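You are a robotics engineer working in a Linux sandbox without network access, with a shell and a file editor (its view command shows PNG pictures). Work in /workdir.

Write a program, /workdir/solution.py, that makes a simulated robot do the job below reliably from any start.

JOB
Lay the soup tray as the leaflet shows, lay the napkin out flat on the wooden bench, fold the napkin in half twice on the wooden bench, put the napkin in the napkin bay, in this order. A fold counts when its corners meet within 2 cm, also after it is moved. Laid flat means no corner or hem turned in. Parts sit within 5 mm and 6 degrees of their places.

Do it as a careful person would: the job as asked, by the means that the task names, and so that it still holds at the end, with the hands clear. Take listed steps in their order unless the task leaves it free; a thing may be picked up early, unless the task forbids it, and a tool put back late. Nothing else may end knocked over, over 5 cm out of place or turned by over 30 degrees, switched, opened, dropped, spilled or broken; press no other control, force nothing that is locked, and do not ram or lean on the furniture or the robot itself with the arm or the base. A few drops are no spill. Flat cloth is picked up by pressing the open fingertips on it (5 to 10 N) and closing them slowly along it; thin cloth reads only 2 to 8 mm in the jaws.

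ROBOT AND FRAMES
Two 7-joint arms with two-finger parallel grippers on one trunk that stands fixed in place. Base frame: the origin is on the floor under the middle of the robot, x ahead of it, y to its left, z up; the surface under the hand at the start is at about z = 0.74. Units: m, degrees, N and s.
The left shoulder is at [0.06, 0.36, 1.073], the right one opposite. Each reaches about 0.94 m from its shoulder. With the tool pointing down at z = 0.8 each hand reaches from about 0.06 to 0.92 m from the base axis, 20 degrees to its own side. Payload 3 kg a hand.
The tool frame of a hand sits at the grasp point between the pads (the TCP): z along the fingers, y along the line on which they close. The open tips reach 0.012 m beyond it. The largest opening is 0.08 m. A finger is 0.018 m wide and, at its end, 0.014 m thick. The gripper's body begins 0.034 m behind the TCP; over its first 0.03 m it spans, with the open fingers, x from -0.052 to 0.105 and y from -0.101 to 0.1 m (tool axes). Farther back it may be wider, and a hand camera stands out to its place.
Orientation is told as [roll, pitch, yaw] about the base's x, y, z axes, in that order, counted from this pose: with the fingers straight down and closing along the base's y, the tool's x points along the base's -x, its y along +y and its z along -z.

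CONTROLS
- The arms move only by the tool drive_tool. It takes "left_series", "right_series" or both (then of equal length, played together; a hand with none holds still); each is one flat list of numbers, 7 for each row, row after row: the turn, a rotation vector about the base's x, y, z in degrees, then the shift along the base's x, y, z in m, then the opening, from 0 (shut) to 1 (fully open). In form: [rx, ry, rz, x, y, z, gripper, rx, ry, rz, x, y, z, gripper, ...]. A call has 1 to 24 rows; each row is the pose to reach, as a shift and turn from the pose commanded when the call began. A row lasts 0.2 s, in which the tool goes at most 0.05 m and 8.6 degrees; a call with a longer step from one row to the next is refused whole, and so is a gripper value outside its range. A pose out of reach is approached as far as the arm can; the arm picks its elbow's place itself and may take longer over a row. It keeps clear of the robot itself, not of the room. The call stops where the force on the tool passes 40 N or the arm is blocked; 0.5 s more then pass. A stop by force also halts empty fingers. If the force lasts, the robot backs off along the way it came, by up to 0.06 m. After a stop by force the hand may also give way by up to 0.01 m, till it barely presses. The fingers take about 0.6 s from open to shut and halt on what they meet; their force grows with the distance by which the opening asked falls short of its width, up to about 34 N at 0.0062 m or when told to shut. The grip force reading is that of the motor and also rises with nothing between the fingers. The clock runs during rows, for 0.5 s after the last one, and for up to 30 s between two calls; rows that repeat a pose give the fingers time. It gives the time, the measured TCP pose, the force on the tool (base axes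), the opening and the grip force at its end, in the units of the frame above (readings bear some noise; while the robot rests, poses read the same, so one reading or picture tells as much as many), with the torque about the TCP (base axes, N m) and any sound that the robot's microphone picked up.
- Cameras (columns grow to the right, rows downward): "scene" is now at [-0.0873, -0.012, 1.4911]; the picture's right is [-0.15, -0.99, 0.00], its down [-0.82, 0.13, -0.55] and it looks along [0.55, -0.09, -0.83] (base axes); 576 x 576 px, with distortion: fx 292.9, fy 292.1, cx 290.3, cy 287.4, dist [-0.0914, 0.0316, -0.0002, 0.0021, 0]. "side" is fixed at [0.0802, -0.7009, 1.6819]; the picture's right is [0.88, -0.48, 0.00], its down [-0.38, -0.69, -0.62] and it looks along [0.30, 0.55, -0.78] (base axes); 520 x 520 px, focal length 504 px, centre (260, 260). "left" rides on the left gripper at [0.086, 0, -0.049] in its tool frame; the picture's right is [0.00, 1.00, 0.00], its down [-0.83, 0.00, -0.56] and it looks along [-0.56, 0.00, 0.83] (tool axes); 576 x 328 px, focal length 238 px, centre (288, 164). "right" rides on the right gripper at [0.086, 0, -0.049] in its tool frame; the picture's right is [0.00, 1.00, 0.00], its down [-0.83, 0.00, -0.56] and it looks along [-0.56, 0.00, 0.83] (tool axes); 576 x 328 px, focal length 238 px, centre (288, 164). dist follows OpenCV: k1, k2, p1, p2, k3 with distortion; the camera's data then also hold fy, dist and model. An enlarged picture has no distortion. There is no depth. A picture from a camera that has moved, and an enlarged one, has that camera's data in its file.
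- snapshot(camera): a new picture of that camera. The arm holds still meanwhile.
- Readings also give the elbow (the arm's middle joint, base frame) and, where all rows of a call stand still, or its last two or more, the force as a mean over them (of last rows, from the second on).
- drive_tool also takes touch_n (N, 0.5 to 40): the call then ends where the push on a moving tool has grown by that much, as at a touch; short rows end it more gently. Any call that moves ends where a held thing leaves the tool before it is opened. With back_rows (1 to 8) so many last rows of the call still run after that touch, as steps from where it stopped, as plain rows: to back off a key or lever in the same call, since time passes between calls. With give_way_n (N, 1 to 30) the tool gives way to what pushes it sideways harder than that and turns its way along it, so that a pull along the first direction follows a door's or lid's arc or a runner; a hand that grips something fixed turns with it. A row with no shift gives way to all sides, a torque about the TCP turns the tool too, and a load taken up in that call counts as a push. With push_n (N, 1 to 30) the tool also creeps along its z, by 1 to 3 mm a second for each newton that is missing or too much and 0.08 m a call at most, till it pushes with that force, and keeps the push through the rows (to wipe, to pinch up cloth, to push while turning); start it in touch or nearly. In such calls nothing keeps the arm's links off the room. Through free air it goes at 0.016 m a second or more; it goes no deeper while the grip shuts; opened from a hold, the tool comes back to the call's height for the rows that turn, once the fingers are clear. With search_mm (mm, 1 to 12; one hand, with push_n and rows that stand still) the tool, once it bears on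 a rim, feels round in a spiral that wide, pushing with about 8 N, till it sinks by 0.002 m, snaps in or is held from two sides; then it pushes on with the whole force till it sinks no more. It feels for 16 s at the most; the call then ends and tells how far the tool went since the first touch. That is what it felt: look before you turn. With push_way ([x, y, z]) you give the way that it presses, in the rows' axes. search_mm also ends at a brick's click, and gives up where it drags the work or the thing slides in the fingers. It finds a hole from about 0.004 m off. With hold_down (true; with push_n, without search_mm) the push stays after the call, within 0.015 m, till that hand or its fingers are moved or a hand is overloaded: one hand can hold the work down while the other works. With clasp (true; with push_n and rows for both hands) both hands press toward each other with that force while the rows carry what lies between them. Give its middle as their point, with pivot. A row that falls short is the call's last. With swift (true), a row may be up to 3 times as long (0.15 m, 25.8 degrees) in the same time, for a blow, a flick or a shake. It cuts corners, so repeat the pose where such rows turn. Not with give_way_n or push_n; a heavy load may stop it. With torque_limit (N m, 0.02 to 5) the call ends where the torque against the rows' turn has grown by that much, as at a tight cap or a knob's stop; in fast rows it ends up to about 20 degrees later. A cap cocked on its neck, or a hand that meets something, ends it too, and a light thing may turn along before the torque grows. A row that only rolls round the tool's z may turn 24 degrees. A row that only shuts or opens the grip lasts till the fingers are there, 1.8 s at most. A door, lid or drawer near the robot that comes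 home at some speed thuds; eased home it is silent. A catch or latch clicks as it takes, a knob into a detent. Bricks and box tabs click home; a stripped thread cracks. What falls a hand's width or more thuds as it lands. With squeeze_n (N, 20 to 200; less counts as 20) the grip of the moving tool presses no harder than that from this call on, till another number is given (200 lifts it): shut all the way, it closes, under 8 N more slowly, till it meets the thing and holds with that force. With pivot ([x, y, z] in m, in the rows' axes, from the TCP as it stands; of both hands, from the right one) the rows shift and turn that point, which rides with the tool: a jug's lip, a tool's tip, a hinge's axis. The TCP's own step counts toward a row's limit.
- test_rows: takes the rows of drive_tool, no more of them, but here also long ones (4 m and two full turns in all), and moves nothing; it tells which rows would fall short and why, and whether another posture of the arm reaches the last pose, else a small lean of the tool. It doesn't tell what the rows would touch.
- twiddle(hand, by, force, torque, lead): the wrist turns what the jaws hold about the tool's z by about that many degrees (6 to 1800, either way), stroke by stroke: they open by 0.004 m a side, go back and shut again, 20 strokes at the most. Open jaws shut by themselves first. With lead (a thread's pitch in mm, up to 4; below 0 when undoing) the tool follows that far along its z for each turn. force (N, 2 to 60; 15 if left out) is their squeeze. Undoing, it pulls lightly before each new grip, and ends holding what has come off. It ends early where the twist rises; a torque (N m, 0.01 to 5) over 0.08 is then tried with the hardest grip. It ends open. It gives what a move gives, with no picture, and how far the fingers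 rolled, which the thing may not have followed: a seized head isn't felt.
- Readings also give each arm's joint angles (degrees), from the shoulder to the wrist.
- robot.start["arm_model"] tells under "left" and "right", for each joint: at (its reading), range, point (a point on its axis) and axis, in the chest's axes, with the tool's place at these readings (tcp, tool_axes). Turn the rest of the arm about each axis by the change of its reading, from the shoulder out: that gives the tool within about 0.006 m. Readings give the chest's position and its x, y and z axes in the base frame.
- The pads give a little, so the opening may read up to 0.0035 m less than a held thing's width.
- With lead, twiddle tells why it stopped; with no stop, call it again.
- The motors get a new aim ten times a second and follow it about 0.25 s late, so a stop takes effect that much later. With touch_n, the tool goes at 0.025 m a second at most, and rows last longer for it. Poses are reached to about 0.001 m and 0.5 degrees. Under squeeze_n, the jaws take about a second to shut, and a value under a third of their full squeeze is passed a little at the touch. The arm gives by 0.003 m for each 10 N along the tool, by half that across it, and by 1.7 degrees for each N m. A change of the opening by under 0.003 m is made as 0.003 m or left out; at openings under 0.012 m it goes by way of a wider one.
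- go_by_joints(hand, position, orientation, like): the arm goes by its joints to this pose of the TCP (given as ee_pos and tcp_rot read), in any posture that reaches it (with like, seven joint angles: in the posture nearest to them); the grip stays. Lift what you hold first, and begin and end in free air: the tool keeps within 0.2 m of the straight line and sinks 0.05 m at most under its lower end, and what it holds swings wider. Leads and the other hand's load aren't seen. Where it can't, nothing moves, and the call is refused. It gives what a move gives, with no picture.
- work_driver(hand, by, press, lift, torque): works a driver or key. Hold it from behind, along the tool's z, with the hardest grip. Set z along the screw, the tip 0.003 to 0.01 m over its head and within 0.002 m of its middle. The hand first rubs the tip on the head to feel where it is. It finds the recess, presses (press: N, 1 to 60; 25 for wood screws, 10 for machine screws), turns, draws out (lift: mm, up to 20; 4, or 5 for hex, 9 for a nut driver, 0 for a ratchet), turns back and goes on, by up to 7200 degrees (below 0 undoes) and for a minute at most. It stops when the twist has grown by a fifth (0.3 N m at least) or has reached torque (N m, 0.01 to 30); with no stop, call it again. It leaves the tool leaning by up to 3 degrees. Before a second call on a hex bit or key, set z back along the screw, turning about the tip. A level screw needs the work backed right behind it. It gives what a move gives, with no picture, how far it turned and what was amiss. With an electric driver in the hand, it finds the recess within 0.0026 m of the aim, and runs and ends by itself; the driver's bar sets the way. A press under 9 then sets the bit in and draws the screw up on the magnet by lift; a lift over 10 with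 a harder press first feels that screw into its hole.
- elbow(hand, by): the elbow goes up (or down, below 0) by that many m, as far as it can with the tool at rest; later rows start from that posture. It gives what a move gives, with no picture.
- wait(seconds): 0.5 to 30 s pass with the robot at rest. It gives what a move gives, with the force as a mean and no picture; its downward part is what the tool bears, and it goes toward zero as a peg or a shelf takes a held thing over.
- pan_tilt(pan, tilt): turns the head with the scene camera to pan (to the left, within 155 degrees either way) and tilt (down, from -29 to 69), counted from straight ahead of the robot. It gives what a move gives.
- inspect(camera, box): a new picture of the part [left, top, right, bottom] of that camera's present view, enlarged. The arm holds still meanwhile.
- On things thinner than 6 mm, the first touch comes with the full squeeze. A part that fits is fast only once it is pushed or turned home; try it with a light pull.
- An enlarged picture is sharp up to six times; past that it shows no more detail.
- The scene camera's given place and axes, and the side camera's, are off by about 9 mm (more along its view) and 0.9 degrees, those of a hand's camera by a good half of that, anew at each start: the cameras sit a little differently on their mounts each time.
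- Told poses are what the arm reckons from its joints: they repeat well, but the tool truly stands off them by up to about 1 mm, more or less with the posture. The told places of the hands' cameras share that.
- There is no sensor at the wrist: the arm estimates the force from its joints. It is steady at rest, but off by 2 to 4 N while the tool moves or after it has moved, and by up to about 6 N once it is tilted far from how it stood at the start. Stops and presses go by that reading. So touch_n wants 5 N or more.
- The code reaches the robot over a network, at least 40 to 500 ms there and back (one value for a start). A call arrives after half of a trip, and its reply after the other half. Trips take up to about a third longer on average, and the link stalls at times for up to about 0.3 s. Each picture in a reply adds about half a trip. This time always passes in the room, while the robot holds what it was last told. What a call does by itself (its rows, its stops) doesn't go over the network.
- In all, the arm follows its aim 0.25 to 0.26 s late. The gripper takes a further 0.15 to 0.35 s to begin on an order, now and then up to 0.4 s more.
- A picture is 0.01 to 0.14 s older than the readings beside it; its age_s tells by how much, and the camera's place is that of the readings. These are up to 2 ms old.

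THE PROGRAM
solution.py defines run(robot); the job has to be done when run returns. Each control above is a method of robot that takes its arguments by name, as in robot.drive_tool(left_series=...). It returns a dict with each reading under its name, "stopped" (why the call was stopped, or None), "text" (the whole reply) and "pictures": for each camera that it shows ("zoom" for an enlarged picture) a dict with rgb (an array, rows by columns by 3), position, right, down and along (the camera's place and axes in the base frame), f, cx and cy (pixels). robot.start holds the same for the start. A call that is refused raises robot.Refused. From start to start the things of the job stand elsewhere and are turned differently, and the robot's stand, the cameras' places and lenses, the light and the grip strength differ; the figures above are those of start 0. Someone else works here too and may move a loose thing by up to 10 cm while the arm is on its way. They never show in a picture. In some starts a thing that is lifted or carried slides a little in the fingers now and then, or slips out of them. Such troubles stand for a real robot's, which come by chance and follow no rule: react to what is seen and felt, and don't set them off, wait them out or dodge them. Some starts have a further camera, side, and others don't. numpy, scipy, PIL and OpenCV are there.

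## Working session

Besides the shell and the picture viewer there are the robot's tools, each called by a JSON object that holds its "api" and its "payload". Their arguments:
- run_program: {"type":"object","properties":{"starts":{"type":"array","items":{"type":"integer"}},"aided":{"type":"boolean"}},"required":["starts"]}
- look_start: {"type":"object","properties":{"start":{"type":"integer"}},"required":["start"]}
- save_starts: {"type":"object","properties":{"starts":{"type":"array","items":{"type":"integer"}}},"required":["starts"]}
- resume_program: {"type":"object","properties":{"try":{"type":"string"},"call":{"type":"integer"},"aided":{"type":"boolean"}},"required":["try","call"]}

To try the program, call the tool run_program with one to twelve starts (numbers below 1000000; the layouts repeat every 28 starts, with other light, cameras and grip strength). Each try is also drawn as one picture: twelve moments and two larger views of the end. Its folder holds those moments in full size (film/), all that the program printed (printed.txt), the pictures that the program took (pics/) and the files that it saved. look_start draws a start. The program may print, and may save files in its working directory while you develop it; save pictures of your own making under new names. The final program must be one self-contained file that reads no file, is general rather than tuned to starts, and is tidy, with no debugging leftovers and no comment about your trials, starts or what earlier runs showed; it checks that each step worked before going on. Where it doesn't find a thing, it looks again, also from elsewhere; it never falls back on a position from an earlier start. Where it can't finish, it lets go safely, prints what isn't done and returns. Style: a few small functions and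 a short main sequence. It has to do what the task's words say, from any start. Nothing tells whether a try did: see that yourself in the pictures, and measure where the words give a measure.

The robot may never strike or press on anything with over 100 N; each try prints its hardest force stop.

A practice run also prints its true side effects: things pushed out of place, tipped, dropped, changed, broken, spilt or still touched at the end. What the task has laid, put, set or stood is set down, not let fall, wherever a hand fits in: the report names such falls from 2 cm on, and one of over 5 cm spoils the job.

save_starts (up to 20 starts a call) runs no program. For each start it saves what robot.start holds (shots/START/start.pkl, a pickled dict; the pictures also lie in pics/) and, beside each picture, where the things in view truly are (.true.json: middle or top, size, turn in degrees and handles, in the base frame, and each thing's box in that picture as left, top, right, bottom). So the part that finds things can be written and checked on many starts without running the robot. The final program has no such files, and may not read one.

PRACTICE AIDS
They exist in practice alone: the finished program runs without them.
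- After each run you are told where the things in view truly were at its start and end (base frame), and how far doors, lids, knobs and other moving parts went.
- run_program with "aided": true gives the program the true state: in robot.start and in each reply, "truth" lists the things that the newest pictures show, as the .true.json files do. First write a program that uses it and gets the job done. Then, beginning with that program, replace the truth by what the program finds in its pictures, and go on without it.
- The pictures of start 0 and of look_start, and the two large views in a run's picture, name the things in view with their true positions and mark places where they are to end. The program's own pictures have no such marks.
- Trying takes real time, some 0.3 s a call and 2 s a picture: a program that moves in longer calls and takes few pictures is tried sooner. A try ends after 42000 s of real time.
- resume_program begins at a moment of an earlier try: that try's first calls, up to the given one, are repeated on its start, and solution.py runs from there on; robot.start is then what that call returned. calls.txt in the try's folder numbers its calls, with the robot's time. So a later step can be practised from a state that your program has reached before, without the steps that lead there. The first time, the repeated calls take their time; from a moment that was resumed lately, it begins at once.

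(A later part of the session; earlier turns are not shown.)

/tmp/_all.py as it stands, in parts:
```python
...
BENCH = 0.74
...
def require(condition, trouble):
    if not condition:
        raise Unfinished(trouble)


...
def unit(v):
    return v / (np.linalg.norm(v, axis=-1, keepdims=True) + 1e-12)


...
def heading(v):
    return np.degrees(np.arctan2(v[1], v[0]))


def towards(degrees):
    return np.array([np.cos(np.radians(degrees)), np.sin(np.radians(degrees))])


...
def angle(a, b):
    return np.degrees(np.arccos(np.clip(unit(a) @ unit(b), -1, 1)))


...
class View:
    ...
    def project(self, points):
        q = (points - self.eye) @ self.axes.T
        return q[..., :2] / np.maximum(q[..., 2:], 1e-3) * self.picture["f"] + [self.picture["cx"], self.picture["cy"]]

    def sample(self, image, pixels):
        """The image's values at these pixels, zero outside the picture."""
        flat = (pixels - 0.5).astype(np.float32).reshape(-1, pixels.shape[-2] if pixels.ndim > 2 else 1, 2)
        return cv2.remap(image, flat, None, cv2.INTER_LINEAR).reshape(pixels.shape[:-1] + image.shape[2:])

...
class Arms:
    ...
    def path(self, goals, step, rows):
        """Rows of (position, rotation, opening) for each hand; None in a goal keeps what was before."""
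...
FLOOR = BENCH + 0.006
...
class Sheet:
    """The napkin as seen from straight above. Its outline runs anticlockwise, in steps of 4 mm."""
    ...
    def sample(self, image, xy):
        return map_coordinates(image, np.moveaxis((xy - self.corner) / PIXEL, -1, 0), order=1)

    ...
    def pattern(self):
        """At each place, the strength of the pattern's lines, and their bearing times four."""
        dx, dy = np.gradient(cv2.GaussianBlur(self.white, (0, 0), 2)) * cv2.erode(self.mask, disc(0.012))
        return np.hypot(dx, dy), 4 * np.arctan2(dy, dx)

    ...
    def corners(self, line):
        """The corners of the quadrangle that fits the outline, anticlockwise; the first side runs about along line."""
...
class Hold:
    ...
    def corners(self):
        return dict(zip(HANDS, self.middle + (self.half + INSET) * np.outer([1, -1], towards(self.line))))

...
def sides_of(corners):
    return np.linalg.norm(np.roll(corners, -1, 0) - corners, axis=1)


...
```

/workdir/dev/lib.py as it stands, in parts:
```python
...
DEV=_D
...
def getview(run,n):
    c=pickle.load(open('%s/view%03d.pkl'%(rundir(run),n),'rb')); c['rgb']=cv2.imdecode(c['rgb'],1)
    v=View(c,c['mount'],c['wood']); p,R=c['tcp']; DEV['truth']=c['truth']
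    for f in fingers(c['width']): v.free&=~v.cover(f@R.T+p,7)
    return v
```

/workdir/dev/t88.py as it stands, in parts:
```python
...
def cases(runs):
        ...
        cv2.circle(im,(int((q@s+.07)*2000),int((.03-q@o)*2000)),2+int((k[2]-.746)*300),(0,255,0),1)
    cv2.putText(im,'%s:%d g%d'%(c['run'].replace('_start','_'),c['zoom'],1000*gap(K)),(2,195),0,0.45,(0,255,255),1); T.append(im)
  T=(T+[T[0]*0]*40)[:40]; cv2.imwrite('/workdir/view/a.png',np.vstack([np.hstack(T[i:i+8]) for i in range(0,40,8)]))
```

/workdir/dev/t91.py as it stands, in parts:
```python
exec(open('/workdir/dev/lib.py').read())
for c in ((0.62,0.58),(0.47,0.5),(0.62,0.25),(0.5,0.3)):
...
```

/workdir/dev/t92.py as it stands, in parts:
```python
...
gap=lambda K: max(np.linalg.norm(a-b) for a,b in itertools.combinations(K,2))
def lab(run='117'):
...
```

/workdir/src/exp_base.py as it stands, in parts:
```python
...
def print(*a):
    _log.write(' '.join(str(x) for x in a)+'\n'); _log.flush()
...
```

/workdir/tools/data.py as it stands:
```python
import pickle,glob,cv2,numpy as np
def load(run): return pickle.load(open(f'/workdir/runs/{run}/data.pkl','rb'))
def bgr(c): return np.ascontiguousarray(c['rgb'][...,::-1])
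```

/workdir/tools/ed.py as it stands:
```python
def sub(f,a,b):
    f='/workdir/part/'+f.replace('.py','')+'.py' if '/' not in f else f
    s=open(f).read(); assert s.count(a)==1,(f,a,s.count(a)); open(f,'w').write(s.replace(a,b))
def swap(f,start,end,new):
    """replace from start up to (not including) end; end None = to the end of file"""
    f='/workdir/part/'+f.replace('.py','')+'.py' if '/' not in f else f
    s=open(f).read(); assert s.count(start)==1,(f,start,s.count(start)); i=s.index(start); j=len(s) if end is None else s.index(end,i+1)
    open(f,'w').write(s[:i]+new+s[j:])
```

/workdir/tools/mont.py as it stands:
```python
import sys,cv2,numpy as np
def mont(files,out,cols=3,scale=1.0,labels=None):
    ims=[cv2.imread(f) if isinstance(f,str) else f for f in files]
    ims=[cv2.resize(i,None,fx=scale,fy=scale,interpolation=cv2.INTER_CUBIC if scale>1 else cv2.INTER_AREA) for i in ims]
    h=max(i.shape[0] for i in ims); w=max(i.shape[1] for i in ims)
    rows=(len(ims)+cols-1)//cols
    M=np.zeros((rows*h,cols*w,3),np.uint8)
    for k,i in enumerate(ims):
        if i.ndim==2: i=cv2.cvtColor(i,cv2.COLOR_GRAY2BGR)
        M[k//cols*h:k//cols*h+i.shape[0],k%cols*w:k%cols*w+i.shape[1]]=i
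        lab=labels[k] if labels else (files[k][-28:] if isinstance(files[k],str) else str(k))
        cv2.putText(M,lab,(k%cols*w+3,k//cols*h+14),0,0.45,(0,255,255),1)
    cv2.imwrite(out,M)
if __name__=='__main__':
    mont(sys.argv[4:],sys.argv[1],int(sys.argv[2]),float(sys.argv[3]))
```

```bash
cd /workdir && for s in 116 49 67 77; do echo == $s; awk '/STAGE 0/{p=1} p&&/STAGE|^strip|^quarter|askew|  face|  turned|  open|TROUBLE/{print} /second fold is not even/{exit}' runs/117_start$s/log.txt | cut -c1-210; done; echo; for r in 103 112 113; do echo $r $(cat runs/${r}_*/log.txt | grep -c 'STAGE 2') $(cat runs/${r}_*/log.txt | grep -c 'second fold is not'); done; grep -h "anew" runs/115_*/printed.txt
```

```text
== 116
STAGE 0 t=290 NAP open 0.98 top 0.751 d [299, 298, 300, 301, 424, 423] K [[347, 139, 741], [344, 438, 741], [642, 444, 745], [648, 144, 741]]
  open (0.0462 0.0462) NAP open 0.52 top 0.754 d [6, 300, 7, 301, 301, 300] K [[640, 150, 742], [634, 151, 741], [633, 451, 741], [640, 451, 741]]
strip [0.3003 0.1537 0.3076 0.1532] 0.5236
STAGE 1 t=347 NAP open 0.52 top 0.754 d [6, 300, 7, 301, 301, 300] K [[640, 150, 742], [634, 151, 741], [633, 451, 741], [640, 451, 741]]
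askew 0.2698
  face (0.0027 0.0801) NAP open 0.50 top 0.757 d [5, 304, 13, 303, 303, 304] K [[634, 309, 742], [629, 308, 741], [625, 612, 735], [637, 612, 739]]
  turned (0.0027 0.0801) NAP open 0.27 top 0.780 d [5, 50, 18, 36, 50, 37] K [[634, 298, 742], [629, 299, 741], [628, 332, 778], [639, 319, 771]]
  open (0.0457 0.0801) NAP open 0.27 top 0.768 d [4, 25, 18, 12, 24, 15] K [[634, 299, 742], [630, 299, 741], [630, 317, 758], [640, 309, 745]]
quarter [0.1544 0.1491 0.1506 0.156] 0.2613
STAGE 2 t=400 NAP open 0.27 top 0.768 d [4, 17, 12, 13, 16, 16] K [[634, 299, 742], [630, 299, 741], [632, 314, 748], [642, 309, 743]]
askew 0.4735
TROUBLE the second fold is not even
== 49
STAGE 0 t=831 NAP open 1.00 top 0.746 d [305, 302, 306, 306, 434, 428] K [[355, 284, 741], [464, 569, 745], [748, 467, 741], [643, 180, 744]]
  open (0.0461 0.0461) NAP open 0.51 top 0.765 d [306, 5, 305, 7, 308, 303] K [[635, 208, 741], [634, 514, 741], [638, 516, 743], [636, 211, 747]]
strip [0.3057 0.1505 0.3078 0.1519] 0.5202
STAGE 1 t=888 NAP open 0.51 top 0.749 d [306, 5, 305, 7, 308, 303] K [[635, 208, 741], [634, 514, 741], [638, 516, 743], [636, 211, 747]]
askew 0.2486
  face (0.0023 0.08) NAP open 0.52 top 0.757 d [305, 14, 307, 6, 309, 303] K [[635, 305, 741], [632, 610, 735], [639, 614, 746], [636, 307, 747]]
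  turned (0.0023 0.08) NAP open 0.27 top 0.779 d [87, 69, 29, 5, 34, 83] K [[634, 295, 741], [600, 366, 777], [639, 310, 771], [634, 297, 746]]
  open (0.0461 0.08) NAP open 0.27 top 0.766 d [90, 89, 4, 6, 9, 89] K [[634, 295, 741], [585, 370, 744], [639, 299, 747], [635, 297, 747]]
quarter [0.1552 0.1513 0.1503 0.1558] 0.2636
STAGE 2 t=934 NAP open 0.27 top 0.760 d [88, 89, 6, 4, 9, 89] K [[634, 295, 741], [583, 367, 743], [641, 300, 745], [636, 296, 744]]
askew 0.5019
TROUBLE the second fold is not even
== 67
STAGE 0 t=338 NAP open 0.97 top 0.751 d [295, 297, 301, 295, 429, 412] K [[624, 293, 741], [329, 303, 742], [325, 600, 741], [626, 588, 744]]
  open (0.046 0.046) NAP open 0.49 top 0.768 d [17, 296, 11, 298, 305, 290] K [[615, 270, 741], [604, 283, 741], [712, 559, 741], [716, 550, 745]]
strip [0.3001 0.1531 0.3029 0.1511] 0.5123
STAGE 1 t=391 NAP open 0.49 top 0.768 d [17, 296, 11, 298, 305, 290] K [[615, 270, 741], [604, 283, 741], [712, 559, 741], [716, 550, 745]]
askew 0.2955
  face (0.0023 0.08) NAP open 0.48 top 0.767 d [13, 300, 15, 298, 304, 294] K [[560, 414, 742], [548, 418, 741], [550, 718, 741], [556, 712, 753]]
  turned (0.0023 0.08) NAP open 0.28 top 0.796 d [12, 68, 36, 35, 70, 32] K [[559, 376, 742], [548, 381, 741], [558, 433, 783], [554, 406, 760]]
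  open (0.046 0.08) NAP open 0.29 top 0.770 d [13, 31, 7, 29, 35, 26] K [[560, 375, 742], [548, 381, 741], [558, 409, 751], [559, 403, 748]]
quarter [0.1666 0.1524 0.1688 0.1526] 0.2874
STAGE 2 t=453 NAP open 0.29 top 0.765 d [13, 32, 7, 29, 35, 27] K [[560, 375, 742], [548, 381, 741], [560, 410, 745], [562, 404, 742]]
TROUBLE the second fold is not even
== 77
STAGE 0 t=626 NAP open 0.97 top 0.755 d [298, 300, 303, 303, 426, 427] K [[621, 221, 741], [674, 514, 742], [379, 571, 745], [322, 273, 741]]
  open (0.0459 0.0459) NAP open 0.54 top 0.755 d [304, 17, 302, 44, 288, 318] K [[650, 195, 741], [684, 497, 741], [675, 482, 741], [607, 188, 746]]
strip [0.3108 0.1493 0.3058 0.1618] 0.5407
STAGE 1 t=678 NAP open 0.54 top 0.755 d [304, 17, 302, 44, 288, 318] K [[650, 195, 741], [684, 497, 741], [675, 482, 741], [607, 188, 746]]
askew 0.2576
  face (0.0022 0.0799) NAP open 0.52 top 0.756 d [306, 17, 305, 44, 290, 322] K [[682, 310, 742], [673, 616, 742], [667, 600, 741], [641, 296, 746]]
  turned (0.0022 0.0799) NAP open 0.28 top 0.782 d [38, 21, 45, 43, 36, 48] K [[682, 308, 741], [675, 307, 778], [667, 324, 769], [641, 296, 746]]
  open (0.0462 0.0799) NAP open 0.28 top 0.782 d [18, 25, 32, 43, 22, 33] K [[682, 308, 742], [674, 293, 748], [665, 316, 754], [641, 296, 746]]
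quarter [0.1615 0.1622 0.1504 0.1649] 0.2854
STAGE 2 t=721 NAP open 0.28 top 0.761 d [17, 25, 32, 43, 21, 34] K [[682, 308, 741], [675, 293, 741], [665, 314, 751], [641, 295, 743]]
TROUBLE the second fold is not even

103 13 1
112 12 0
113 21 1
```

```bash
cd /workdir && grep -n -E "^(WALLS|BAY|FLOOR|BENCH|TRAY_EDGES|BODY|FINGER)|BAY ?[,=]" -A2 part/10_basics.py part/30_tray.py part/25_arms.py part/60_laying.py | cut -c1-220 | head -50; grep -n "def tool" -A5 part/*.py; grep -n "def check_tray" -A14 part/60_laying.py; cat dev/lib.py | head -30
```

```text
part/10_basics.py:12:BENCH = 0.74
part/10_basics.py-13-UP = np.array([0.0, 0.0, 1.0])
part/10_basics.py-14-DOWN = np.diag([-1.0, 1.0, -1.0])
--
part/30_tray.py:5:FLOOR = BENCH + 0.006
part/30_tray.py-6-RING_HEIGHT = 0.0043
part/30_tray.py-7-RINGS = {"dish 1": (-0.120, 0.100, 0.0213), "dish 2": (-0.045, 0.100, 0.0213), "dish 3": (0.030, 0.100, 0.0213),
--
part/30_tray.py:9:WALLS = [(-0.165, -0.15, -0.1587, 0.15, 0.016), (0.1587, -0.15, 0.165, 0.15, 0.016),
part/30_tray.py-10-         (-0.165, -0.15, 0.165, -0.1437, 0.016), (-0.165, 0.1437, 0.165, 0.15, 0.016),
part/30_tray.py-11-         (0.034, -0.15, 0.040, 0.055, 0.013), (-0.165, 0.049, 0.040, 0.055, 0.013)]
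part/30_tray.py:12:BAY = np.array([-0.0625, -0.0475])
part/30_tray.py-13-
part/30_tray.py-14-
--
part/30_tray.py:28:TRAY_EDGES = tray_edges()
part/30_tray.py-29-
part/30_tray.py-30-
--
part/25_arms.py:14:BODY = np.vstack([box((-0.021, -0.102, -0.036), (0.021, 0.102, -0.035)), box((-0.02, -0.1, -0.105), (0.02, 0.1, -0.06), 0.04),
part/25_arms.py-15-                  box((-0.053, -0.017, -0.08), (-0.03, 0.017, -0.035), 0.02), box((0.07, -0.016, -0.07), (0.104, 0.016, -0.042), 0.02),
part/25_arms.py-16-                  box((-0.045, -0.045, -0.15), (0.045, 0.045, -0.11), 0.05), box((-0.08, -0.08, -0.24), (0.08, 0.08, -0.17), 0.08)])
part/25_arms.py:17:FINGER = np.vstack([box((-0.009, 0, -0.008), (0.009, 0.014, 0.012), 0.007), box((-0.01, 0.008, -0.035), (0.01, 0.026, -0.024), 0.01)])
part/25_arms.py-18-
part/25_arms.py-19-
part/10_basics.py:63:def tool(yaw, pitch=0.0):
part/10_basics.py-64-    """Fingers down, the camera towards yaw + 180; pitch raises the camera's side."""
part/10_basics.py-65-    return turn(UP, yaw) @ turn([0, 1, 0], pitch) @ DOWN
part/10_basics.py-66-
part/10_basics.py-67-
part/10_basics.py-68-def distance(a, b):
213:def check_tray(bench):
214-    """Look over the laid tray, and lay again what no longer stands in its place."""
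215-    view = bench.view("right", bench.tray, 0.36, heading(at(bench.tray, 0) - SHOULDER["right"]), 10)
216-    bench.follow_tray("right", view)
217-    for piece in [piece for piece in bench.pieces if piece.kind in ("lid", "dish", "shaker", "tumbler")]:
218-        seen = bench.seen_again(piece, view)
219-        if piece in bench.pieces and not (seen and distance(seen.middle, piece.middle) < 0.004):
220-            bench.measure(piece)
221-    for step in LAYING:
222-        lay_piece(bench, step)
223-
224-
225-def lay_tray(bench):
226-    for step in LAYING:
227-        lay_piece(bench, step)
import sys,glob,time,pickle,os; sys.path.insert(0,'/workdir/tools')
os.environ.setdefault('OFFLINE','1')
from data import load,bgr
from mont import mont
from truth import truth
_src=''.join(open(f).read() for f in sorted(glob.glob('/workdir/part/*.py')))+open('/workdir/dev/hooks.py').read()
open('/tmp/_all.py','w').write(_src)
exec(compile(_src,'/tmp/_all.py','exec'))
DEV=_D
def dots(im,uv,col=(0,255,0),r=10):
    for u in np.clip(uv,-100,2000): cv2.circle(im,(int((u[0]-.5)*16),int((u[1]-.5)*16)),r,col,-1,cv2.LINE_AA,4)
KIND=_KIND
def rundir(run): return sorted(glob.glob('/workdir/runs/%s*'%run),key=len)[0]
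def getview(run,n):
    c=pickle.load(open('%s/view%03d.pkl'%(rundir(run),n),'rb')); c['rgb']=cv2.imdecode(c['rgb'],1)
    v=View(c,c['mount'],c['wood']); p,R=c['tcp']; DEV['truth']=c['truth']
    for f in fingers(c['width']): v.free&=~v.cover(f@R.T+p,7)
    return v
```

```bash
cd /workdir && cat > dev/t93.py <<'E'
exec(open('/workdir/dev/lib.py').read())
import importlib.util as U
sp=U.spec_from_file_location('t92','/workdir/dev/t92.py'); t92=U.module_from_spec(sp); sp.loader.exec_module(t92)
T=[]
for c in sorted(t92.lab(),key=lambda c:-t92.gap(c['K'])):
    K=c['K']/1000
    if t92.gap(K)>0.045 or 'plumb' not in c: continue
    v=getview(c['run'],c['plumb']); o,s=c['o'],c['s']; N=200
    g=np.linspace(-0.07,0.03,N); P=K.mean(0)[:2]+g[None,:,None]*s+g[::-1,None,None]*o
    im=v.sample(v.rgb,v.project(np.dstack([P,np.full((N,N),0.744)]))); im=np.uint8(np.clip(im*200/np.percentile(im,95),0,255))[...,::-1].copy()
    for j,k in enumerate(K):
        q=v.eye+(k-v.eye)*(0.744-v.eye[2])/(k[2]-v.eye[2]); q=q[:2]-K.mean(0)[:2]
        cv2.circle(im,(int((q@s+.07)*2000),int((.03-q@o)*2000)),2,(0,255,0) if j==2 else (255,0,0),1)
    cv2.putText(im,'%s:%d g%d'%(c['run'][9:],c['plumb'],1000*t92.gap(K)),(2,195),0,0.45,(0,255,255),1); T.append(im)
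T=(T+[T[0]*0]*40)[:40]; cv2.imwrite('/workdir/view/a.png',np.vstack([np.hstack(T[i:i+8]) for i in range(0,40,8)]))
E
python dev/t93.py
```

```text
(no output)
```

View /workdir/view/a.png

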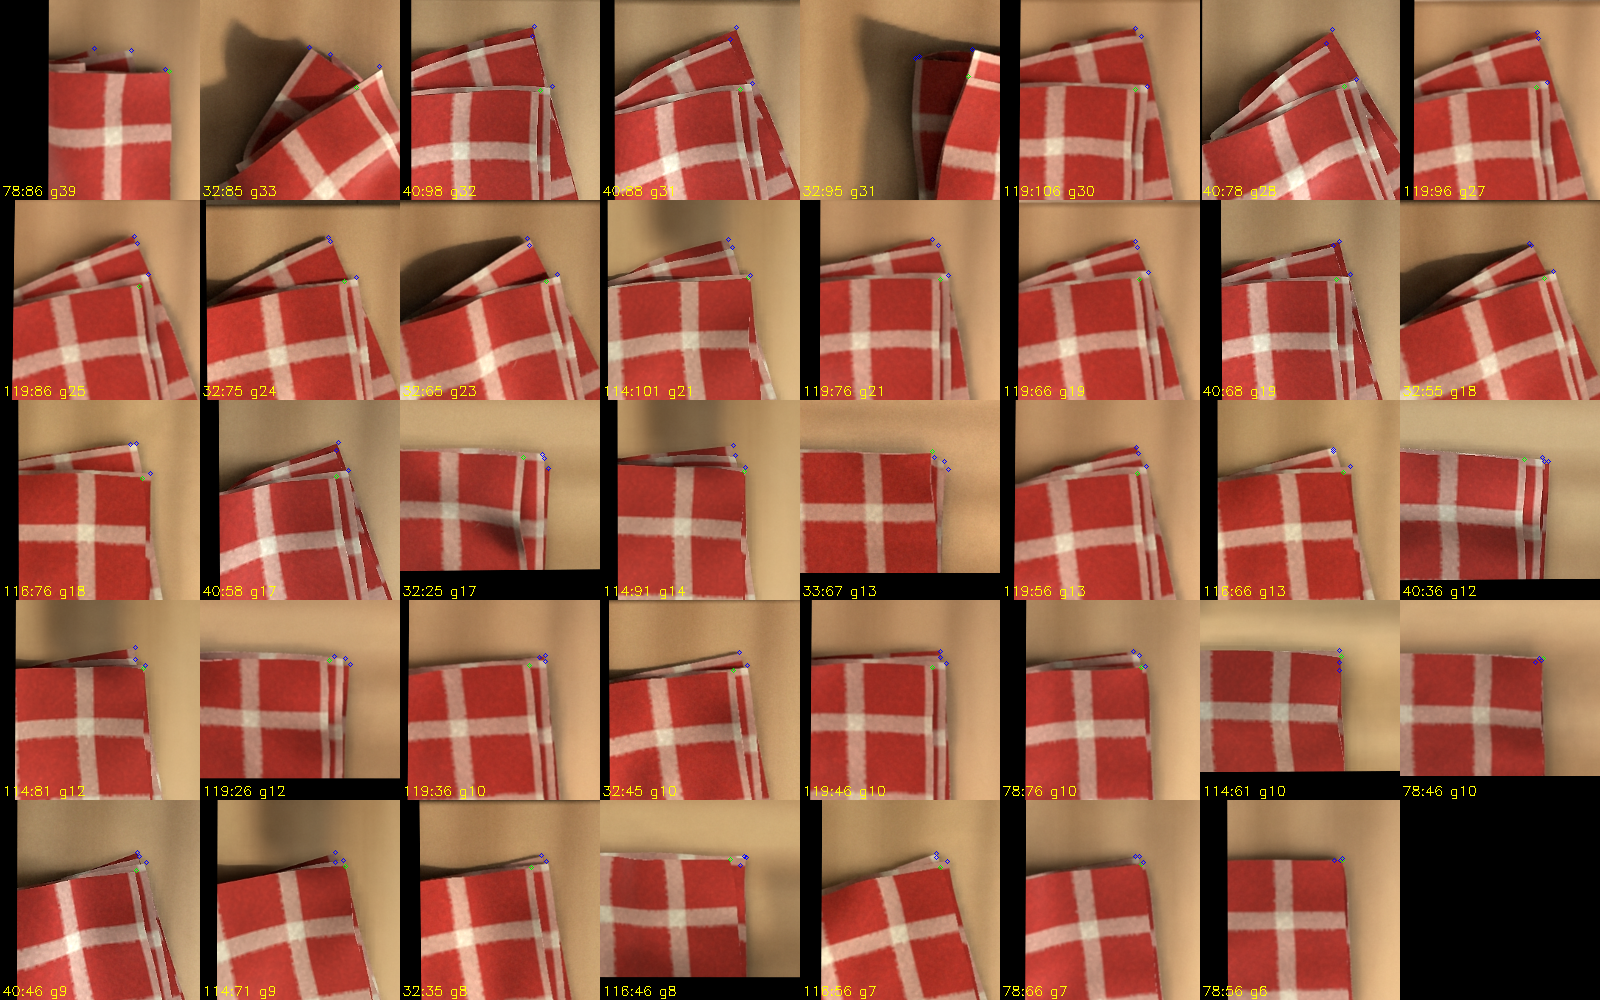

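```bash
cd /workdir && python - <<'E'
import sys; sys.path.insert(0,'/workdir/tools')
from ed import sub
sub('70_napkin','''    def tips(self):
''','''    def overhang(self, xy, out):
        """How far lower layers stick out at the corner about here, which points along out, going by the top layer's first white lines."""
        size, bearing = self.pattern()
        near = cv2.circle(np.zeros_like(self.mask), tuple(int(k) for k in ((xy - self.corner) / PIXEL)[::-1]), int(0.08 / PIXEL), 1, -1)
        main = np.angle((near * size ** 2 * np.exp(1j * bearing)).sum(), deg=True) / 4
        axes = towards(main + 90 * round((heading(out) - 45 - main) / 90) + np.array([0, 90])).T
        points = (self.corner + PIXEL * np.argwhere(self.mask & near)) @ axes.T
        require(len(points), "the napkin's corner is not to be seen")
        tip = points[points.sum(1) > points.sum(1).max() - 0.025].max(0) @ axes
        depths, runs = np.arange(0.026, 0.063, 0.001), np.arange(0.025, 0.06, 0.002)
        lines = [self.sample(self.white * self.mask, tip - depths[:, None, None] * a - runs[:, None] * b).mean(1) for a, b in (axes, axes[::-1])]
        note("overhang", depths[gaussian_filter1d(lines, 2).argmax(1)])  # DEV
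        return np.linalg.norm(np.maximum(depths[gaussian_filter1d(lines, 2).argmax(1)] - MARGIN, 0))

    def tips(self):
''')
sub('70_napkin','''SIDE, PIXEL = 0.30, 0.001
''','''# The first white line of the napkin's pattern runs about MARGIN from the hem.
SIDE, MARGIN, PIXEL = 0.30, 0.034, 0.001
''')
E
cat > dev/t94.py <<'E'
import os; os.environ['OFFLINE']='2'
exec(open('/workdir/dev/lib.py').read())
import importlib.util as U
def mod(n):
    sp=U.spec_from_file_location(n,'/workdir/dev/%s.py'%n); m=U.module_from_spec(sp); sp.loader.exec_module(m); return m
t92,t88=mod('t92'),mod('t88'); last=[None]
def note(*a):
    if a[0]=='overhang': last[0]=a[1]
C=[dict(run=c['run'],wide=c['wide'],zoom=c['plumb'],K=c['K']/1000,mid=c['mid'],z=BENCH+.001) for c in t92.lab() if 'plumb' in c]+[dict(c,z=FLOOR) for c in t88.cases(['103','112','113'])]
for c in sorted(C,key=lambda c:(c['z'],-t92.gap(c['K'][:,:2]))):
    K=c['K']; g=t92.gap(K)
    if g>0.045: continue
    S=Sheet(getview(c['run'],c['wide']),c['mid'],c['z']); q=S.corners(90); xy=q[np.linalg.norm(q-K.mean(0)[:2],axis=1).argmin()]; out=unit(xy-q.mean(0))
    a=S.overhang(xy,out); la=last[0]
    b=Sheet(getview(c['run'],c['zoom']),xy,c['z']).overhang(xy,out)
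    print(c['run'].replace('_start','_').ljust(8),'g%2d xy%2d zmax%2d'%(1000*g,1000*t92.gap(K[:,:2]),1000*(K[:,2].max()-c['z'])),'| wide %2d'%(1000*a),(la*1000).round().astype(int),'zoom %2d'%(1000*b),(last[0]*1000).round().astype(int),'sides',(sides_of(q)*1000).round().astype(int))
E
python dev/t94.py
```

```text
117_78   g39 xy39 zmax 1 | wide  1 [26 35] zoom  9 [27 43] sides [159 137 152 150]
117_32   g33 xy33 zmax21 | wide 31 [53 59] zoom 36 [56 63] sides [185 190 125 125]
117_40   g32 xy32 zmax 4 | wide 26 [43 59] zoom 30 [44 63] sides [182 134 152 176]
117_40   g31 xy31 zmax 4 | wide 25 [47 56] zoom 29 [50 59] sides [180 133 144 179]
117_119  g30 xy29 zmax 5 | wide 27 [49 57] zoom 33 [50 63] sides [180 143 143 179]
117_40   g28 xy28 zmax 4 | wide 22 [44 54] zoom 28 [49 58] sides [186 127 134 178]
117_119  g27 xy27 zmax 5 | wide 26 [50 55] zoom 28 [50 57] sides [173 141 148 176]
117_32   g31 xy25 zmax26 | wide 24 [53 50] zoom 28 [55 53] sides [176 167 140 145]
117_32   g24 xy24 zmax 3 | wide 18 [44 50] zoom 23 [46 54] sides [179 117 136 180]
117_119  g25 xy24 zmax 7 | wide 20 [45 51] zoom 24 [50 53] sides [169 140 147 174]
117_32   g23 xy23 zmax 6 | wide 16 [43 48] zoom 23 [46 54] sides [189 122 131 177]
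117_114  g21 xy21 zmax 2 | wide 13 [33 47] zoom 15 [33 49] sides [169 131 153 167]
117_119  g21 xy20 zmax 5 | wide 15 [42 47] zoom 19 [44 51] sides [164 136 153 171]
117_119  g19 xy19 zmax 5 | wide 14 [42 46] zoom 18 [45 49] sides [158 140 155 168]
117_40   g19 xy19 zmax 4 | wide 17 [47 46] zoom 21 [49 49] sides [167 131 155 175]
117_32   g18 xy18 zmax 4 | wide 10 [40 43] zoom 20 [46 50] sides [172 105 151 173]
117_116  g18 xy18 zmax 3 | wide  9 [32 43] zoom 10 [32 44] sides [162 132 155 164]
117_40   g17 xy17 zmax 4 | wide 15 [46 43] zoom 18 [48 46] sides [164 118 157 175]
117_114  g14 xy13 zmax 4 | wide  6 [32 40] zoom  8 [31 42] sides [160 136 157 162]
117_32   g17 xy13 zmax11 | wide 14 [48 30] zoom 15 [49 32] sides [153 151 151 156]
117_116  g13 xy13 zmax 3 | wide  5 [32 39] zoom  6 [32 40] sides [154 127 161 162]
117_119  g13 xy13 zmax 4 | wide  9 [41 41] zoom 15 [46 44] sides [155 140 156 163]
117_33   g13 xy12 zmax 7 | wide  0 [33 31] zoom  3 [37 28] sides [150 151 152 154]
117_40   g12 xy12 zmax 4 | wide 14 [48 29] zoom 16 [50 30] sides [155 152 148 155]
117_114  g12 xy11 zmax 4 | wide  4 [32 38] zoom  5 [31 39] sides [156 129 162 161]
117_119  g12 xy11 zmax 5 | wide 13 [47 32] zoom 15 [49 33] sides [150 155 152 151]
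117_114  g10 xy10 zmax 3 | wide  0 [31 26] zoom  0 [29 30] sides [155 154 156 157]
117_78   g10 xy10 zmax 5 | wide  2 [33 36] zoom  4 [34 38] sides [156 145 154 152]
117_32   g10 xy 9 zmax 4 | wide 11 [45 35] zoom 12 [46 37] sides [151 136 158 160]
117_119  g10 xy 9 zmax 5 | wide 12 [46 32] zoom 12 [46 33] sides [151 145 158 157]
117_40   g 9 xy 9 zmax 3 | wide  6 [40 34] zoom 11 [45 37] sides [152 117 171 163]
117_119  g10 xy 8 zmax 5 | wide  8 [42 34] zoom 11 [45 37] sides [151 140 159 159]
117_114  g 9 xy 8 zmax 3 | wide  0 [31 33] zoom  1 [32 35] sides [150 125 172 157]
117_32   g 8 xy 8 zmax 3 | wide 10 [44 31] zoom 13 [47 34] sides [150 129 163 163]
117_116  g 8 xy 8 zmax 2 | wide  0 [34 27] zoom  0 [34 31] sides [154 156 153 149]
117_116  g 7 xy 7 zmax 3 | wide  0 [32 34] zoom  1 [33 35] sides [147 119 167 153]
117_78   g 7 xy 5 zmax 5 | wide  0 [32 32] zoom  0 [34 33] sides [152 138 156 152]
117_78   g10 xy 4 zmax 9 | wide  0 [32 29] zoom  0 [30 31] sides [158 154 155 153]
117_78   g 6 xy 4 zmax 5 | wide  0 [32 31] zoom  0 [32 30] sides [153 154 154 156]
103_40   g40 xy40 zmax24 | wide  9 [43 34] zoom  7 [41 36] sides [167 127 148 116]
103_40   g38 xy38 zmax12 | wide  0 [32 33] zoom  0 [33 33] sides [175 134 152 113]
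103_32   g29 xy25 zmax22 | wide 10 [39 43] zoom 13 [43 44] sides [156 131 160 155]
112_78   g26 xy25 zmax 7 | wide 32 [63 49] zoom 14 [26 48] sides [117 169 136 149]
103_41   g38 xy24 zmax31 | wide 11 [41 43] zoom 17 [48 45] sides [184 143 140 103]
113_101  g26 xy23 zmax14 | wide  9 [35 43] zoom 10 [36 44] sides [160 136 157 155]
103_48   g22 xy22 zmax 7 | wide  0 [32 33] zoom  2 [34 36] sides [155 109 158 154]
103_49   g22 xy22 zmax 5 | wide  9 [43 33] zoom 12 [46 34] sides [157 159 157 121]
112_77   g22 xy20 zmax11 | wide 16 [49 41] zoom 19 [51 43] sides [154 169 155 125]
113_101  g18 xy18 zmax 4 | wide  4 [27 38] zoom 10 [30 44] sides [156 112 160 140]
113_92   g16 xy16 zmax 7 | wide  2 [29 36] zoom  4 [30 38] sides [149 120 159 148]
113_88   g16 xy15 zmax 6 | wide 13 [38 47] zoom 17 [40 50] sides [156 124 158 151]
103_44   g15 xy14 zmax 7 | wide 10 [37 44] zoom 12 [38 46] sides [147 116 177 134]
113_100  g14 xy14 zmax 4 | wide 12 [40 45] zoom 15 [43 47] sides [156 122 156 153]
113_90   g15 xy13 zmax10 | wide  0 [32 34] zoom  1 [33 35] sides [146 128 167 149]
113_87   g11 xy11 zmax 6 | wide  3 [37 34] zoom  6 [40 36] sides [155 119 161 149]
112_82   g16 xy11 zmax13 | wide  6 [40 34] zoom 10 [43 39] sides [152 105 169 135]
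112_61   g11 xy11 zmax 7 | wide 12 [40 45] zoom 15 [42 47] sides [162 122 158 155]
113_94   g10 xy10 zmax 3 | wide  0 [26 33] zoom  3 [28 37] sides [146 101 174 136]
112_67   g11 xy10 zmax 6 | wide 16 [44 47] zoom 16 [46 46] sides [127 159 158 153]
112_74   g12 xy10 zmax10 | wide  9 [35 43] zoom 12 [35 46] sides [155 100 166 152]
113_96   g17 xy10 zmax15 | wide 14 [47 40] zoom 15 [46 44] sides [176 145 144 116]
113_104  g10 xy10 zmax 4 | wide 10 [44 37] zoom 12 [46 38] sides [147 115 168 147]
112_74   g18 xy 9 zmax16 | wide  8 [34 42] zoom 14 [36 48] sides [184 116 146 167]
112_70   g10 xy 9 zmax 6 | wide  8 [37 42] zoom 10 [40 43] sides [165 107 155 166]
112_77   g11 xy 9 zmax 9 | wide  2 [35 36] zoom  3 [37 36] sides [126 170 149 144]
113_85   g 9 xy 9 zmax 5 | wide  0 [33 32] zoom  0 [34 34] sides [149 123 158 153]
113_100  g12 xy 9 zmax10 | wide  7 [41 36] zoom 12 [45 39] sides [152 109 163 125]
113_104  g 9 xy 9 zmax 4 | wide 10 [39 43] zoom 14 [42 46] sides [158 112 156 143]
112_63   g 9 xy 8 zmax 3 | wide  2 [31 36] zoom  3 [32 37] sides [149 117 167 154]
113_92   g 9 xy 8 zmax10 | wide  0 [33 31] zoom  1 [35 35] sides [184 136 132 156]
113_92   g 8 xy 8 zmax 4 | wide  8 [42 35] zoom 12 [46 38] sides [156 120 155 158]
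103_33   g11 xy 8 zmax11 | wide  4 [38 30] zoom  6 [40 32] sides [143 117 178 138]
103_33   g 8 xy 8 zmax 8 | wide  6 [40 33] zoom  8 [42 35] sides [150 111 168 144]
113_94   g 8 xy 8 zmax 5 | wide  0 [30 34] zoom  2 [32 36] sides [153 119 163 142]
112_80   g 8 xy 8 zmax 6 | wide 11 [45 30] zoom 13 [47 34] sides [161 109 150 169]
103_49   g 7 xy 7 zmax 5 | wide  3 [37 30] zoom  5 [39 33] sides [171 133 143 110]
112_61   g 9 xy 7 zmax 8 | wide 11 [40 44] zoom 13 [42 45] sides [154 125 158 155]
113_103  g 6 xy 6 zmax 4 | wide 29 [63 31] zoom  8 [42 35] sides [154 103 164 130]
103_46   g 6 xy 6 zmax 5 | wide  3 [35 37] zoom  6 [35 40] sides [149 121 168 157]
113_104  g 8 xy 6 zmax 6 | wide  6 [36 40] zoom 10 [40 42] sides [160 102 165 122]
113_87   g 5 xy 5 zmax 6 | wide  6 [40 32] zoom  9 [43 33] sides [145  97 174 133]
103_25   g 6 xy 4 zmax 6 | wide  0 [31 32] zoom  2 [36 31] sides [168  94 149  94]
113_103  g 9 xy 4 zmax10 | wide  6 [32 40] zoom  8 [35 42] sides [151 100 171 147]
```

```bash
cd /workdir && sed -n 1,80p part/82_spreading.py; grep -n "def on_tray" -A12 part/*.py; grep -n "def sides_of" -A4 part/*.py
```

```text
# ---------------------------------------------------------------- spreading the napkin

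# A corner bends about CREASE from its tip. The way of the fingers that unbend it: how far in from there, and how high.
CREASE = 0.0134
LEAF = [(0, 0.045), (0, 0.0025), (0.008, 0.029), (0.05, 0.06), (0.1, 0.04), (0.11, 0.016)]


def sides_of(corners):
    return np.linalg.norm(np.roll(corners, -1, 0) - corners, axis=1)


def flaws(sheet):
    """The worst flaw of the nearly flat napkin's outline, where 1 is the limit."""
    corners, hems = sheet.corners(90), sheet.hems()
    apart = np.linalg.norm(corners[:, None] - sheet.outline, axis=2)
    tucked = 1 - uniform_filter1d(np.where(apart.min(0) > 0.035, hems, 1), 12, mode="wrap").min()
    notch = (((np.roll(sheet.outline, 7, 0) + np.roll(sheet.outline, -7, 0)) / 2 - sheet.outline) * -sheet.inward).sum(1).max()
    note("flat?", sheet.share, sides_of(corners), apart.min(1), hems.mean(), tucked, notch)  # DEV
    return max((1.02 - sheet.share) / 0.04, (SIDE - sides_of(corners).min()) / 0.013, apart.min(1).max() / 0.013,
               tucked / 0.55, notch / 0.0062, (1 - hems.mean()) / 0.1)


def look_at_corner(bench, xy, out):
    """The tip that the corner here should have and how far it falls short of that, as seen from a little outside."""
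    def cost(option):
        span, spin = option
        return awkwardness(relief, {"left": viewpoint(target, span, yaw, 18, spin)}) + 20 * span - 0.2 * towards(yaw + spin + 30)[0]

    relief, target, yaw = bench.relief(), at(xy - 0.02 * out, BENCH), heading(-out)
    span, spin = min(itertools.product((0.24, 0.3, 0.36, 0.44), range(0, 360, 20)), key=cost)
    sheet = Sheet(bench.view("left", target, span, yaw, 18, spin=spin).without(bench.pieces), xy, BENCH + 0.001)
    tip, gap = sheet.enlarged(bench.arms, target[:2], 0.07).bluntness(xy, out)
    note_ear(sheet.view, xy, tip, gap, out)  # DEV
    return tip, gap


def unbend(bench, tip, out):
    """Take a corner that stands up between the fingers and turn a leaf of the napkin over by it, which bends it the other way."""
    def leaf(hand, yaw, lean):
        return [{hand: fingertips(tip - (CREASE + run) * out, z + 0.00016 * abs(lean), tool(heading(out) + yaw, lean))} for run, z in LEAF]

    def cost(option):
        return max(awkwardness(relief, poses) for poses in leaf(*option)) + abs(option[2]) / 8 + 3 * (option[0] == "right")

    arms, relief = bench.arms, bench.relief()
    option = min(itertools.product(HANDS, (90, 270), (0, -10, 10, -20, 20)), key=cost)
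    note("unbend", tip, option, cost(option))  # DEV
    require(cost(option) < 14, "the napkin's corner is out of reach")
    hand, (above, down, *way) = option[0], leaf(*option)
    if hand == "right":
        bench.rest("left")
    hover(bench, above, 0.028)
    require(not arms.go(down, step=0.01, hold=1), "the hand cannot get to the napkin")
    arms.go({hand: (None, None, 0.008)}, rows=5)
    arms.shut([hand])
    note_cloth(arms, "ear shut")  # DEV
    require(holding(arms), "the napkin's corner is turned under")
    arms.go(*way, step=0.015, hold=2)
    arms.go(*way[::-1], step=0.015, hold=1)
    arms.go({hand: (None, None, 0.03)}, rows=3, hold=1)
    withdraw(bench)


def mend_corner(bench, xy, out, limit):
    """Unbend this corner if it falls short by more than limit. Returns where it ends if it is seen to lie flat, else None."""
    try:
        for tries_left in (2, 1, 0):
            tip, gap = look_at_corner(bench, xy, out)
            if gap < limit or gap > 0.017 or not tries_left:
                return tip - gap * out if gap < limit else None
            unbend(bench, tip, out)
    except Unfinished as trouble:
        report(bench, f"A corner stays as it is, because {trouble}.")
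        note("TROUBLE", trouble)  # DEV
        withdraw(bench)


def examine(bench, sheet, lenience):
part/30_tray.py:31:def on_tray(tray, xy):
part/30_tray.py-32-    """A place in the tray's frame, in the base frame; tray is (x, y, yaw)."""
part/30_tray.py-33-    return np.asarray(xy)[..., :2] @ turn(UP, tray[2])[:2, :2].T + tray[:2]
part/30_tray.py-34-
part/30_tray.py-35-
part/30_tray.py-36-def in_tray(tray, xy):
part/30_tray.py-37-    return (np.asarray(xy)[..., :2] - tray[:2]) @ turn(UP, tray[2])[:2, :2]
part/30_tray.py-38-
part/30_tray.py-39-
part/30_tray.py-40-def tray_outline(tray, view, model):
part/30_tray.py-41-    """Walls that face the camera end at the floor, the others at their top."""
part/30_tray.py-42-    xy = on_tray(tray, model)
part/30_tray.py-43-    outward = np.c_[on_tray([0, 0, tray[2]], model[:, 2:4]), np.zeros(len(xy))]
part/82_spreading.py:10:def sides_of(corners):
part/82_spreading.py-11-    return np.linalg.norm(np.roll(corners, -1, 0) - corners, axis=1)
part/82_spreading.py-12-
part/82_spreading.py-13-
part/82_spreading.py-14-def flaws(sheet):
```

```bash
cd /workdir && for s in 32 78 114 119; do grep -B9 -m1 "LAB pat" runs/117_start$s/log.txt | grep "  go" | cut -c1-190; grep -B3 -m1 "LAB firm" runs/117_start$s/log.txt | grep "  go" | cut -c1-190; echo; done; grep -n "def descend" -A16 part/60_laying.py; sed -n 95,150p part/25_arms.py
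```

```text
  go t=419.9 r=873   (l [0.6184 0.3215 0.9096] [0 -0.1 0] err 0.5 [-1.4 0.3 2.2] 0 19)
  go t=423.2 r=876   (l [0.6178 0.3214 0.774] [-0.3 0.2 0] err 0.4 [-0.4 0.3 1.8] 0 18.7)
  go t=424.9 r=878  {'push_n': 7, 'push_way': [0, 0, -1]} (l [0.6183 0.3213 0.7671] [-0.3 0.1 0] err 6.9 [-0.2 0 2.8] 0 19)
  go t=426.1 r=881  {'push_n': 9, 'push_way': [0, 0, -1]} (l [0.6184 0.3211 0.7624] [-0.3 0.1 0] err 4.7 [-1 0.8 1.7] 0 19.3)
  go t=427.3 r=884  {'push_n': 9, 'push_way': [0, 0, -1]} (l [0.6182 0.3211 0.7569] [-0.3 0.2 0] err 5.5 [0.1 1.2 2] 0 18.9)
  go t=428.5 r=889  {'push_n': 9, 'push_way': [0, 0, -1]} (l [0.6187 0.3209 0.7555] [-0.3 0.1 0] err 1.5 [-2.1 0.9 7.5] 0 19.6)
  go t=430.4 r=892   (l [0.6182 0.3209 0.782] [-0.3 0.2 0] err 3.5 [-0.9 -0.9 -0.5] 0 19.1)
  go t=440.4 r=905  {'push_n': 9, 'push_way': [0, 0, -1]} (l [0.6275 0.3128 0.7553] [0 0 0.1] err 0.5 [-1.5 0 8.7] 0 18.9)
  go t=442.2 r=911  {'push_n': 15, 'push_way': [0, 0, -1]} (l [0.6277 0.3127 0.7555] [0 -0.1 0.1] err 0.3 [-2.1 -0.3 14.1] 0 18.5)
  go t=444.1 r=915   (l [0.627 0.3132 0.7792] [-0.1 0.1 0.1] err 6.4 [0.4 -0.4 -1.6] 0 18.8)

  go t=590.9 r=1079   (l [0.6297 0.3158 0.9092] [-0.1 -0.1 -0.1] err 1.4 [0.3 0.9 -1.6] 0 28.3)
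  go t=595.6 r=1082   (l [0.6275 0.3165 0.7739] [0.2 -0.2 0] err 1.2 [0.4 -0.6 0] 0 29.4)
  go t=597.4 r=1085  {'push_n': 7, 'push_way': [0, 0, -1]} (l [0.6277 0.3166 0.7604] [0.2 -0.2 0] err 13.5 [0.2 0.4 0] 0 28.6)
  go t=598.9 r=1090  {'push_n': 9, 'push_way': [0, 0, -1]} (l [0.6287 0.3164 0.755] [0.2 -0.2 0] err 5.5 [-1.7 2 10.1] 0 28.6)
  go t=601.0 r=1093   (l [0.6274 0.3163 0.7803] [0.2 -0.1 0] err 4.9 [-0.3 0.6 -1.1] 0 28.6)
  go t=609.5 r=1104  {'push_n': 9, 'push_way': [0, 0, -1]} (l [0.6211 0.3241 0.7551] [-0.1 -0.3 -0.1] err 3.7 [-1 0.3 9.8] 0 28.7)
  go t=611.6 r=1110  {'push_n': 15, 'push_way': [0, 0, -1]} (l [0.6213 0.324 0.755] [-0.1 -0.4 -0.1] err 0.2 [-1.7 0.6 13.9] 0 28.5)
  go t=613.6 r=1114   (l [0.6198 0.3241 0.7776] [0 -0.1 -0.1] err 7.6 [0.1 1.6 -0.9] 0 28.8)

  go t=672.4 r=1309   (l [0.6334 0.3262 0.9099] [-0.1 0.1 -0.4] err 0.9 [-2.5 0.6 2.1] 0 34.8)
  go t=675.9 r=1311   (l [0.6339 0.3253 0.7737] [0.1 0.1 0.1] err 0.4 [-1.8 0.9 1.1] 0 33.6)
  go t=677.6 r=1314  {'push_n': 7, 'push_way': [0, 0, -1]} (l [0.6339 0.3251 0.7662] [0.1 0 0.1] err 7.5 [-2.5 0.3 0.7] 0 34.9)
  go t=678.9 r=1317  {'push_n': 9, 'push_way': [0, 0, -1]} (l [0.6339 0.3251 0.7558] [0.1 0 0.1] err 10.4 [-2.1 0.8 1.7] 0 34.1)
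  go t=680.1 r=1322  {'push_n': 9, 'push_way': [0, 0, -1]} (l [0.6346 0.325 0.7548] [0.1 -0.2 0.1] err 1.2 [-2.4 0.7 9.2] 0 34.3)
  go t=682.0 r=1326   (l [0.6335 0.3253 0.781] [0.1 0 0.1] err 4 [-1.8 1.2 0.2] 0 34.1)
  go t=689.4 r=1334  {'push_n': 9, 'push_way': [0, 0, -1]} (l [0.6439 0.3167 0.7548] [0.3 0 0.2] err 7.2 [-3.8 -1.4 9] 0 34.1)
  go t=691.3 r=1341  {'push_n': 15, 'push_way': [0, 0, -1]} (l [0.6439 0.3166 0.7547] [0.3 -0.1 0.2] err 0.1 [-4.6 -1.2 13.7] 0 34.9)
  go t=693.2 r=1346   (l [0.6429 0.3166 0.7779] [0.3 0.1 0.2] err 6.9 [-2.8 -0.5 0] 0 34.8)

  go t=446.9 r=979   (l [0.6238 0.2171 0.9092] [-0.1 0 0] err 1.3 [-1 2.1 -0.7] 0 30.8)
  go t=450.2 r=981   (l [0.6248 0.216 0.774] [-0.2 -0.2 -0.1] err 0.7 [0.4 2.3 -0.3] 0 31.1)
  go t=451.8 r=983  {'push_n': 7, 'push_way': [0, 0, -1]} (l [0.6249 0.2161 0.7616] [-0.2 -0.2 -0.1] err 12.4 [2.1 0.2 0.2] 0 31.1)
  go t=453.0 r=986  {'push_n': 9, 'push_way': [0, 0, -1]} (l [0.6253 0.216 0.7551] [-0.2 -0.4 -0.1] err 6.5 [-1.6 1 9] 0 31.3)
  go t=454.8 r=988   (l [0.6245 0.2163 0.7805] [-0.2 -0.2 -0.1] err 4.7 [0 1.2 -1.3] 0 31)
  go t=461.8 r=997  {'push_n': 9, 'push_way': [0, 0, -1]} (l [0.6169 0.2246 0.7553] [0 -0.2 0.4] err 3 [-3.8 2.1 9.6] 0 31.3)
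  go t=463.6 r=1003  {'push_n': 15, 'push_way': [0, 0, -1]} (l [0.617 0.2246 0.7552] [-0.1 -0.4 0.4] err 0.1 [-5.5 2.3 15.1] 0 31.3)
  go t=465.4 r=1006   (l [0.6157 0.2251 0.7783] [0 0 0.4] err 7 [-0.2 0.2 -1] 0 31)

101:def descend(arms, hand, position, rotation, beyond=0.0):
102-    """Go gently down to this pose, or till something is touched. Returns how far above it the tool stopped."""
103-    arms.go({hand: (position - beyond * UP, rotation)}, step=0.002 if beyond else 0.005, touch_n=7)
104-    return arms.pose(hand)[0][2] - position[2]
105-
106-
107-def has_hold(arms, kind):
108-    return abs(arms.width("right") - WIDTHS[kind] + 0.001) < min(0.006, 0.6 * WIDTHS[kind]) and arms.state["right_grip_force"] > 5
109-
110-
111-def let_go(arms, opening):
112-    """Open the fingers and draw them up clear of the piece."""
113-    position, rotation = arms.pose("right")
114-    arms.go({"right": (position, rotation, opening)}, rows=2, hold=2)
115-    arms.go({"right": (position + 0.025 * unit(UP - (UP @ rotation[:, 1]) * rotation[:, 1]), rotation)}, step=0.015)
116-
117-
        rotation = Rot.from_euler("xyz", self.state[hand + "_tcp_rot"], degrees=True).as_matrix() @ DOWN
        return np.array(self.state[hand + "_ee_pos"]), rotation

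    def width(self, hand):
        return self.state[hand + "_gripper_width"]

    def path(self, goals, step, rows):
        """Rows of (position, rotation, opening) for each hand; None in a goal keeps what was before."""
        now = {hand: (*self.pose(hand), self.opening[hand]) for hand in goals[0]}
        path = {hand: [] for hand in now}
        for goal in goals:
            ends = {hand: tuple(a if b is None else b for a, b in itertools.zip_longest(now[hand], goal[hand])) for hand in now}
            count = rows
            for hand in now:
                sweep = [Rot.from_matrix(r) for _, r in between(hand, now[hand], ends[hand], np.linspace(0, 1, 7))]
                degrees = 6 * max(np.degrees((a.inv() * b).magnitude()) for a, b in zip(sweep, sweep[1:]))
                count = max(count, int(degrees / 8) + 1, int(np.linalg.norm(ends[hand][0] - now[hand][0]) / step) + 1)
            shares = np.arange(1, count + 1) / count
            for hand in now:
                openings = now[hand][2] + shares * (ends[hand][2] - now[hand][2])
                path[hand] += [(*p, o) for p, o in zip(between(hand, now[hand], ends[hand], shares), openings)]
            now = ends
        return path

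    def go(self, *goals, step=0.045, rows=1, hold=0, **options):
        """Drive through the goals, each {hand: (position, rotation, opening)}. Returns why it stopped, or None."""
        path = {hand: way + way[-1:] * hold for hand, way in self.path(goals, step, rows).items()}
        origin = {hand: self.pose(hand) for hand in path}
        for first in range(0, len(next(iter(path.values()))), 24):
            series = {}
            for hand, way in path.items():
                part = way[first:first + 24]
                series[hand + "_series"] = as_rows(origin[hand], part)
                origin[hand], self.opening[hand] = part[-1][:2], part[-1][2]
            self.state.update(self.robot.drive_tool(**series, **options))
            note_move(self, path, origin, options)  # DEV
            if self.state["stopped"]:
                return self.state["stopped"]
            if "push_n" not in options and not all(self.is_at(hand, *origin[hand]) for hand in path):
                return "fell short"
        return None

    def shut(self, hands):
        """Shut the fingers till they grip with their full force."""
        for _ in range(4):
            if not self.go({hand: (None, None, 0.0) for hand in hands}, hold=2) and all(
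                    self.state[hand + "_grip_force"] > 15 for hand in hands):
                return

    def is_at(self, hand, position, rotation):
        here, turned = self.pose(hand)
        return np.linalg.norm(here - position) < 0.008 and Rot.from_matrix(turned @ rotation.T).magnitude() < 0.06

    def repose(self, hand, position, rotation):
        """Go by the joints, through free air, into the arm's natural posture for this pose."""
        yaw, middle, _ = yaw_and_lean(hand, position, rotation)
```

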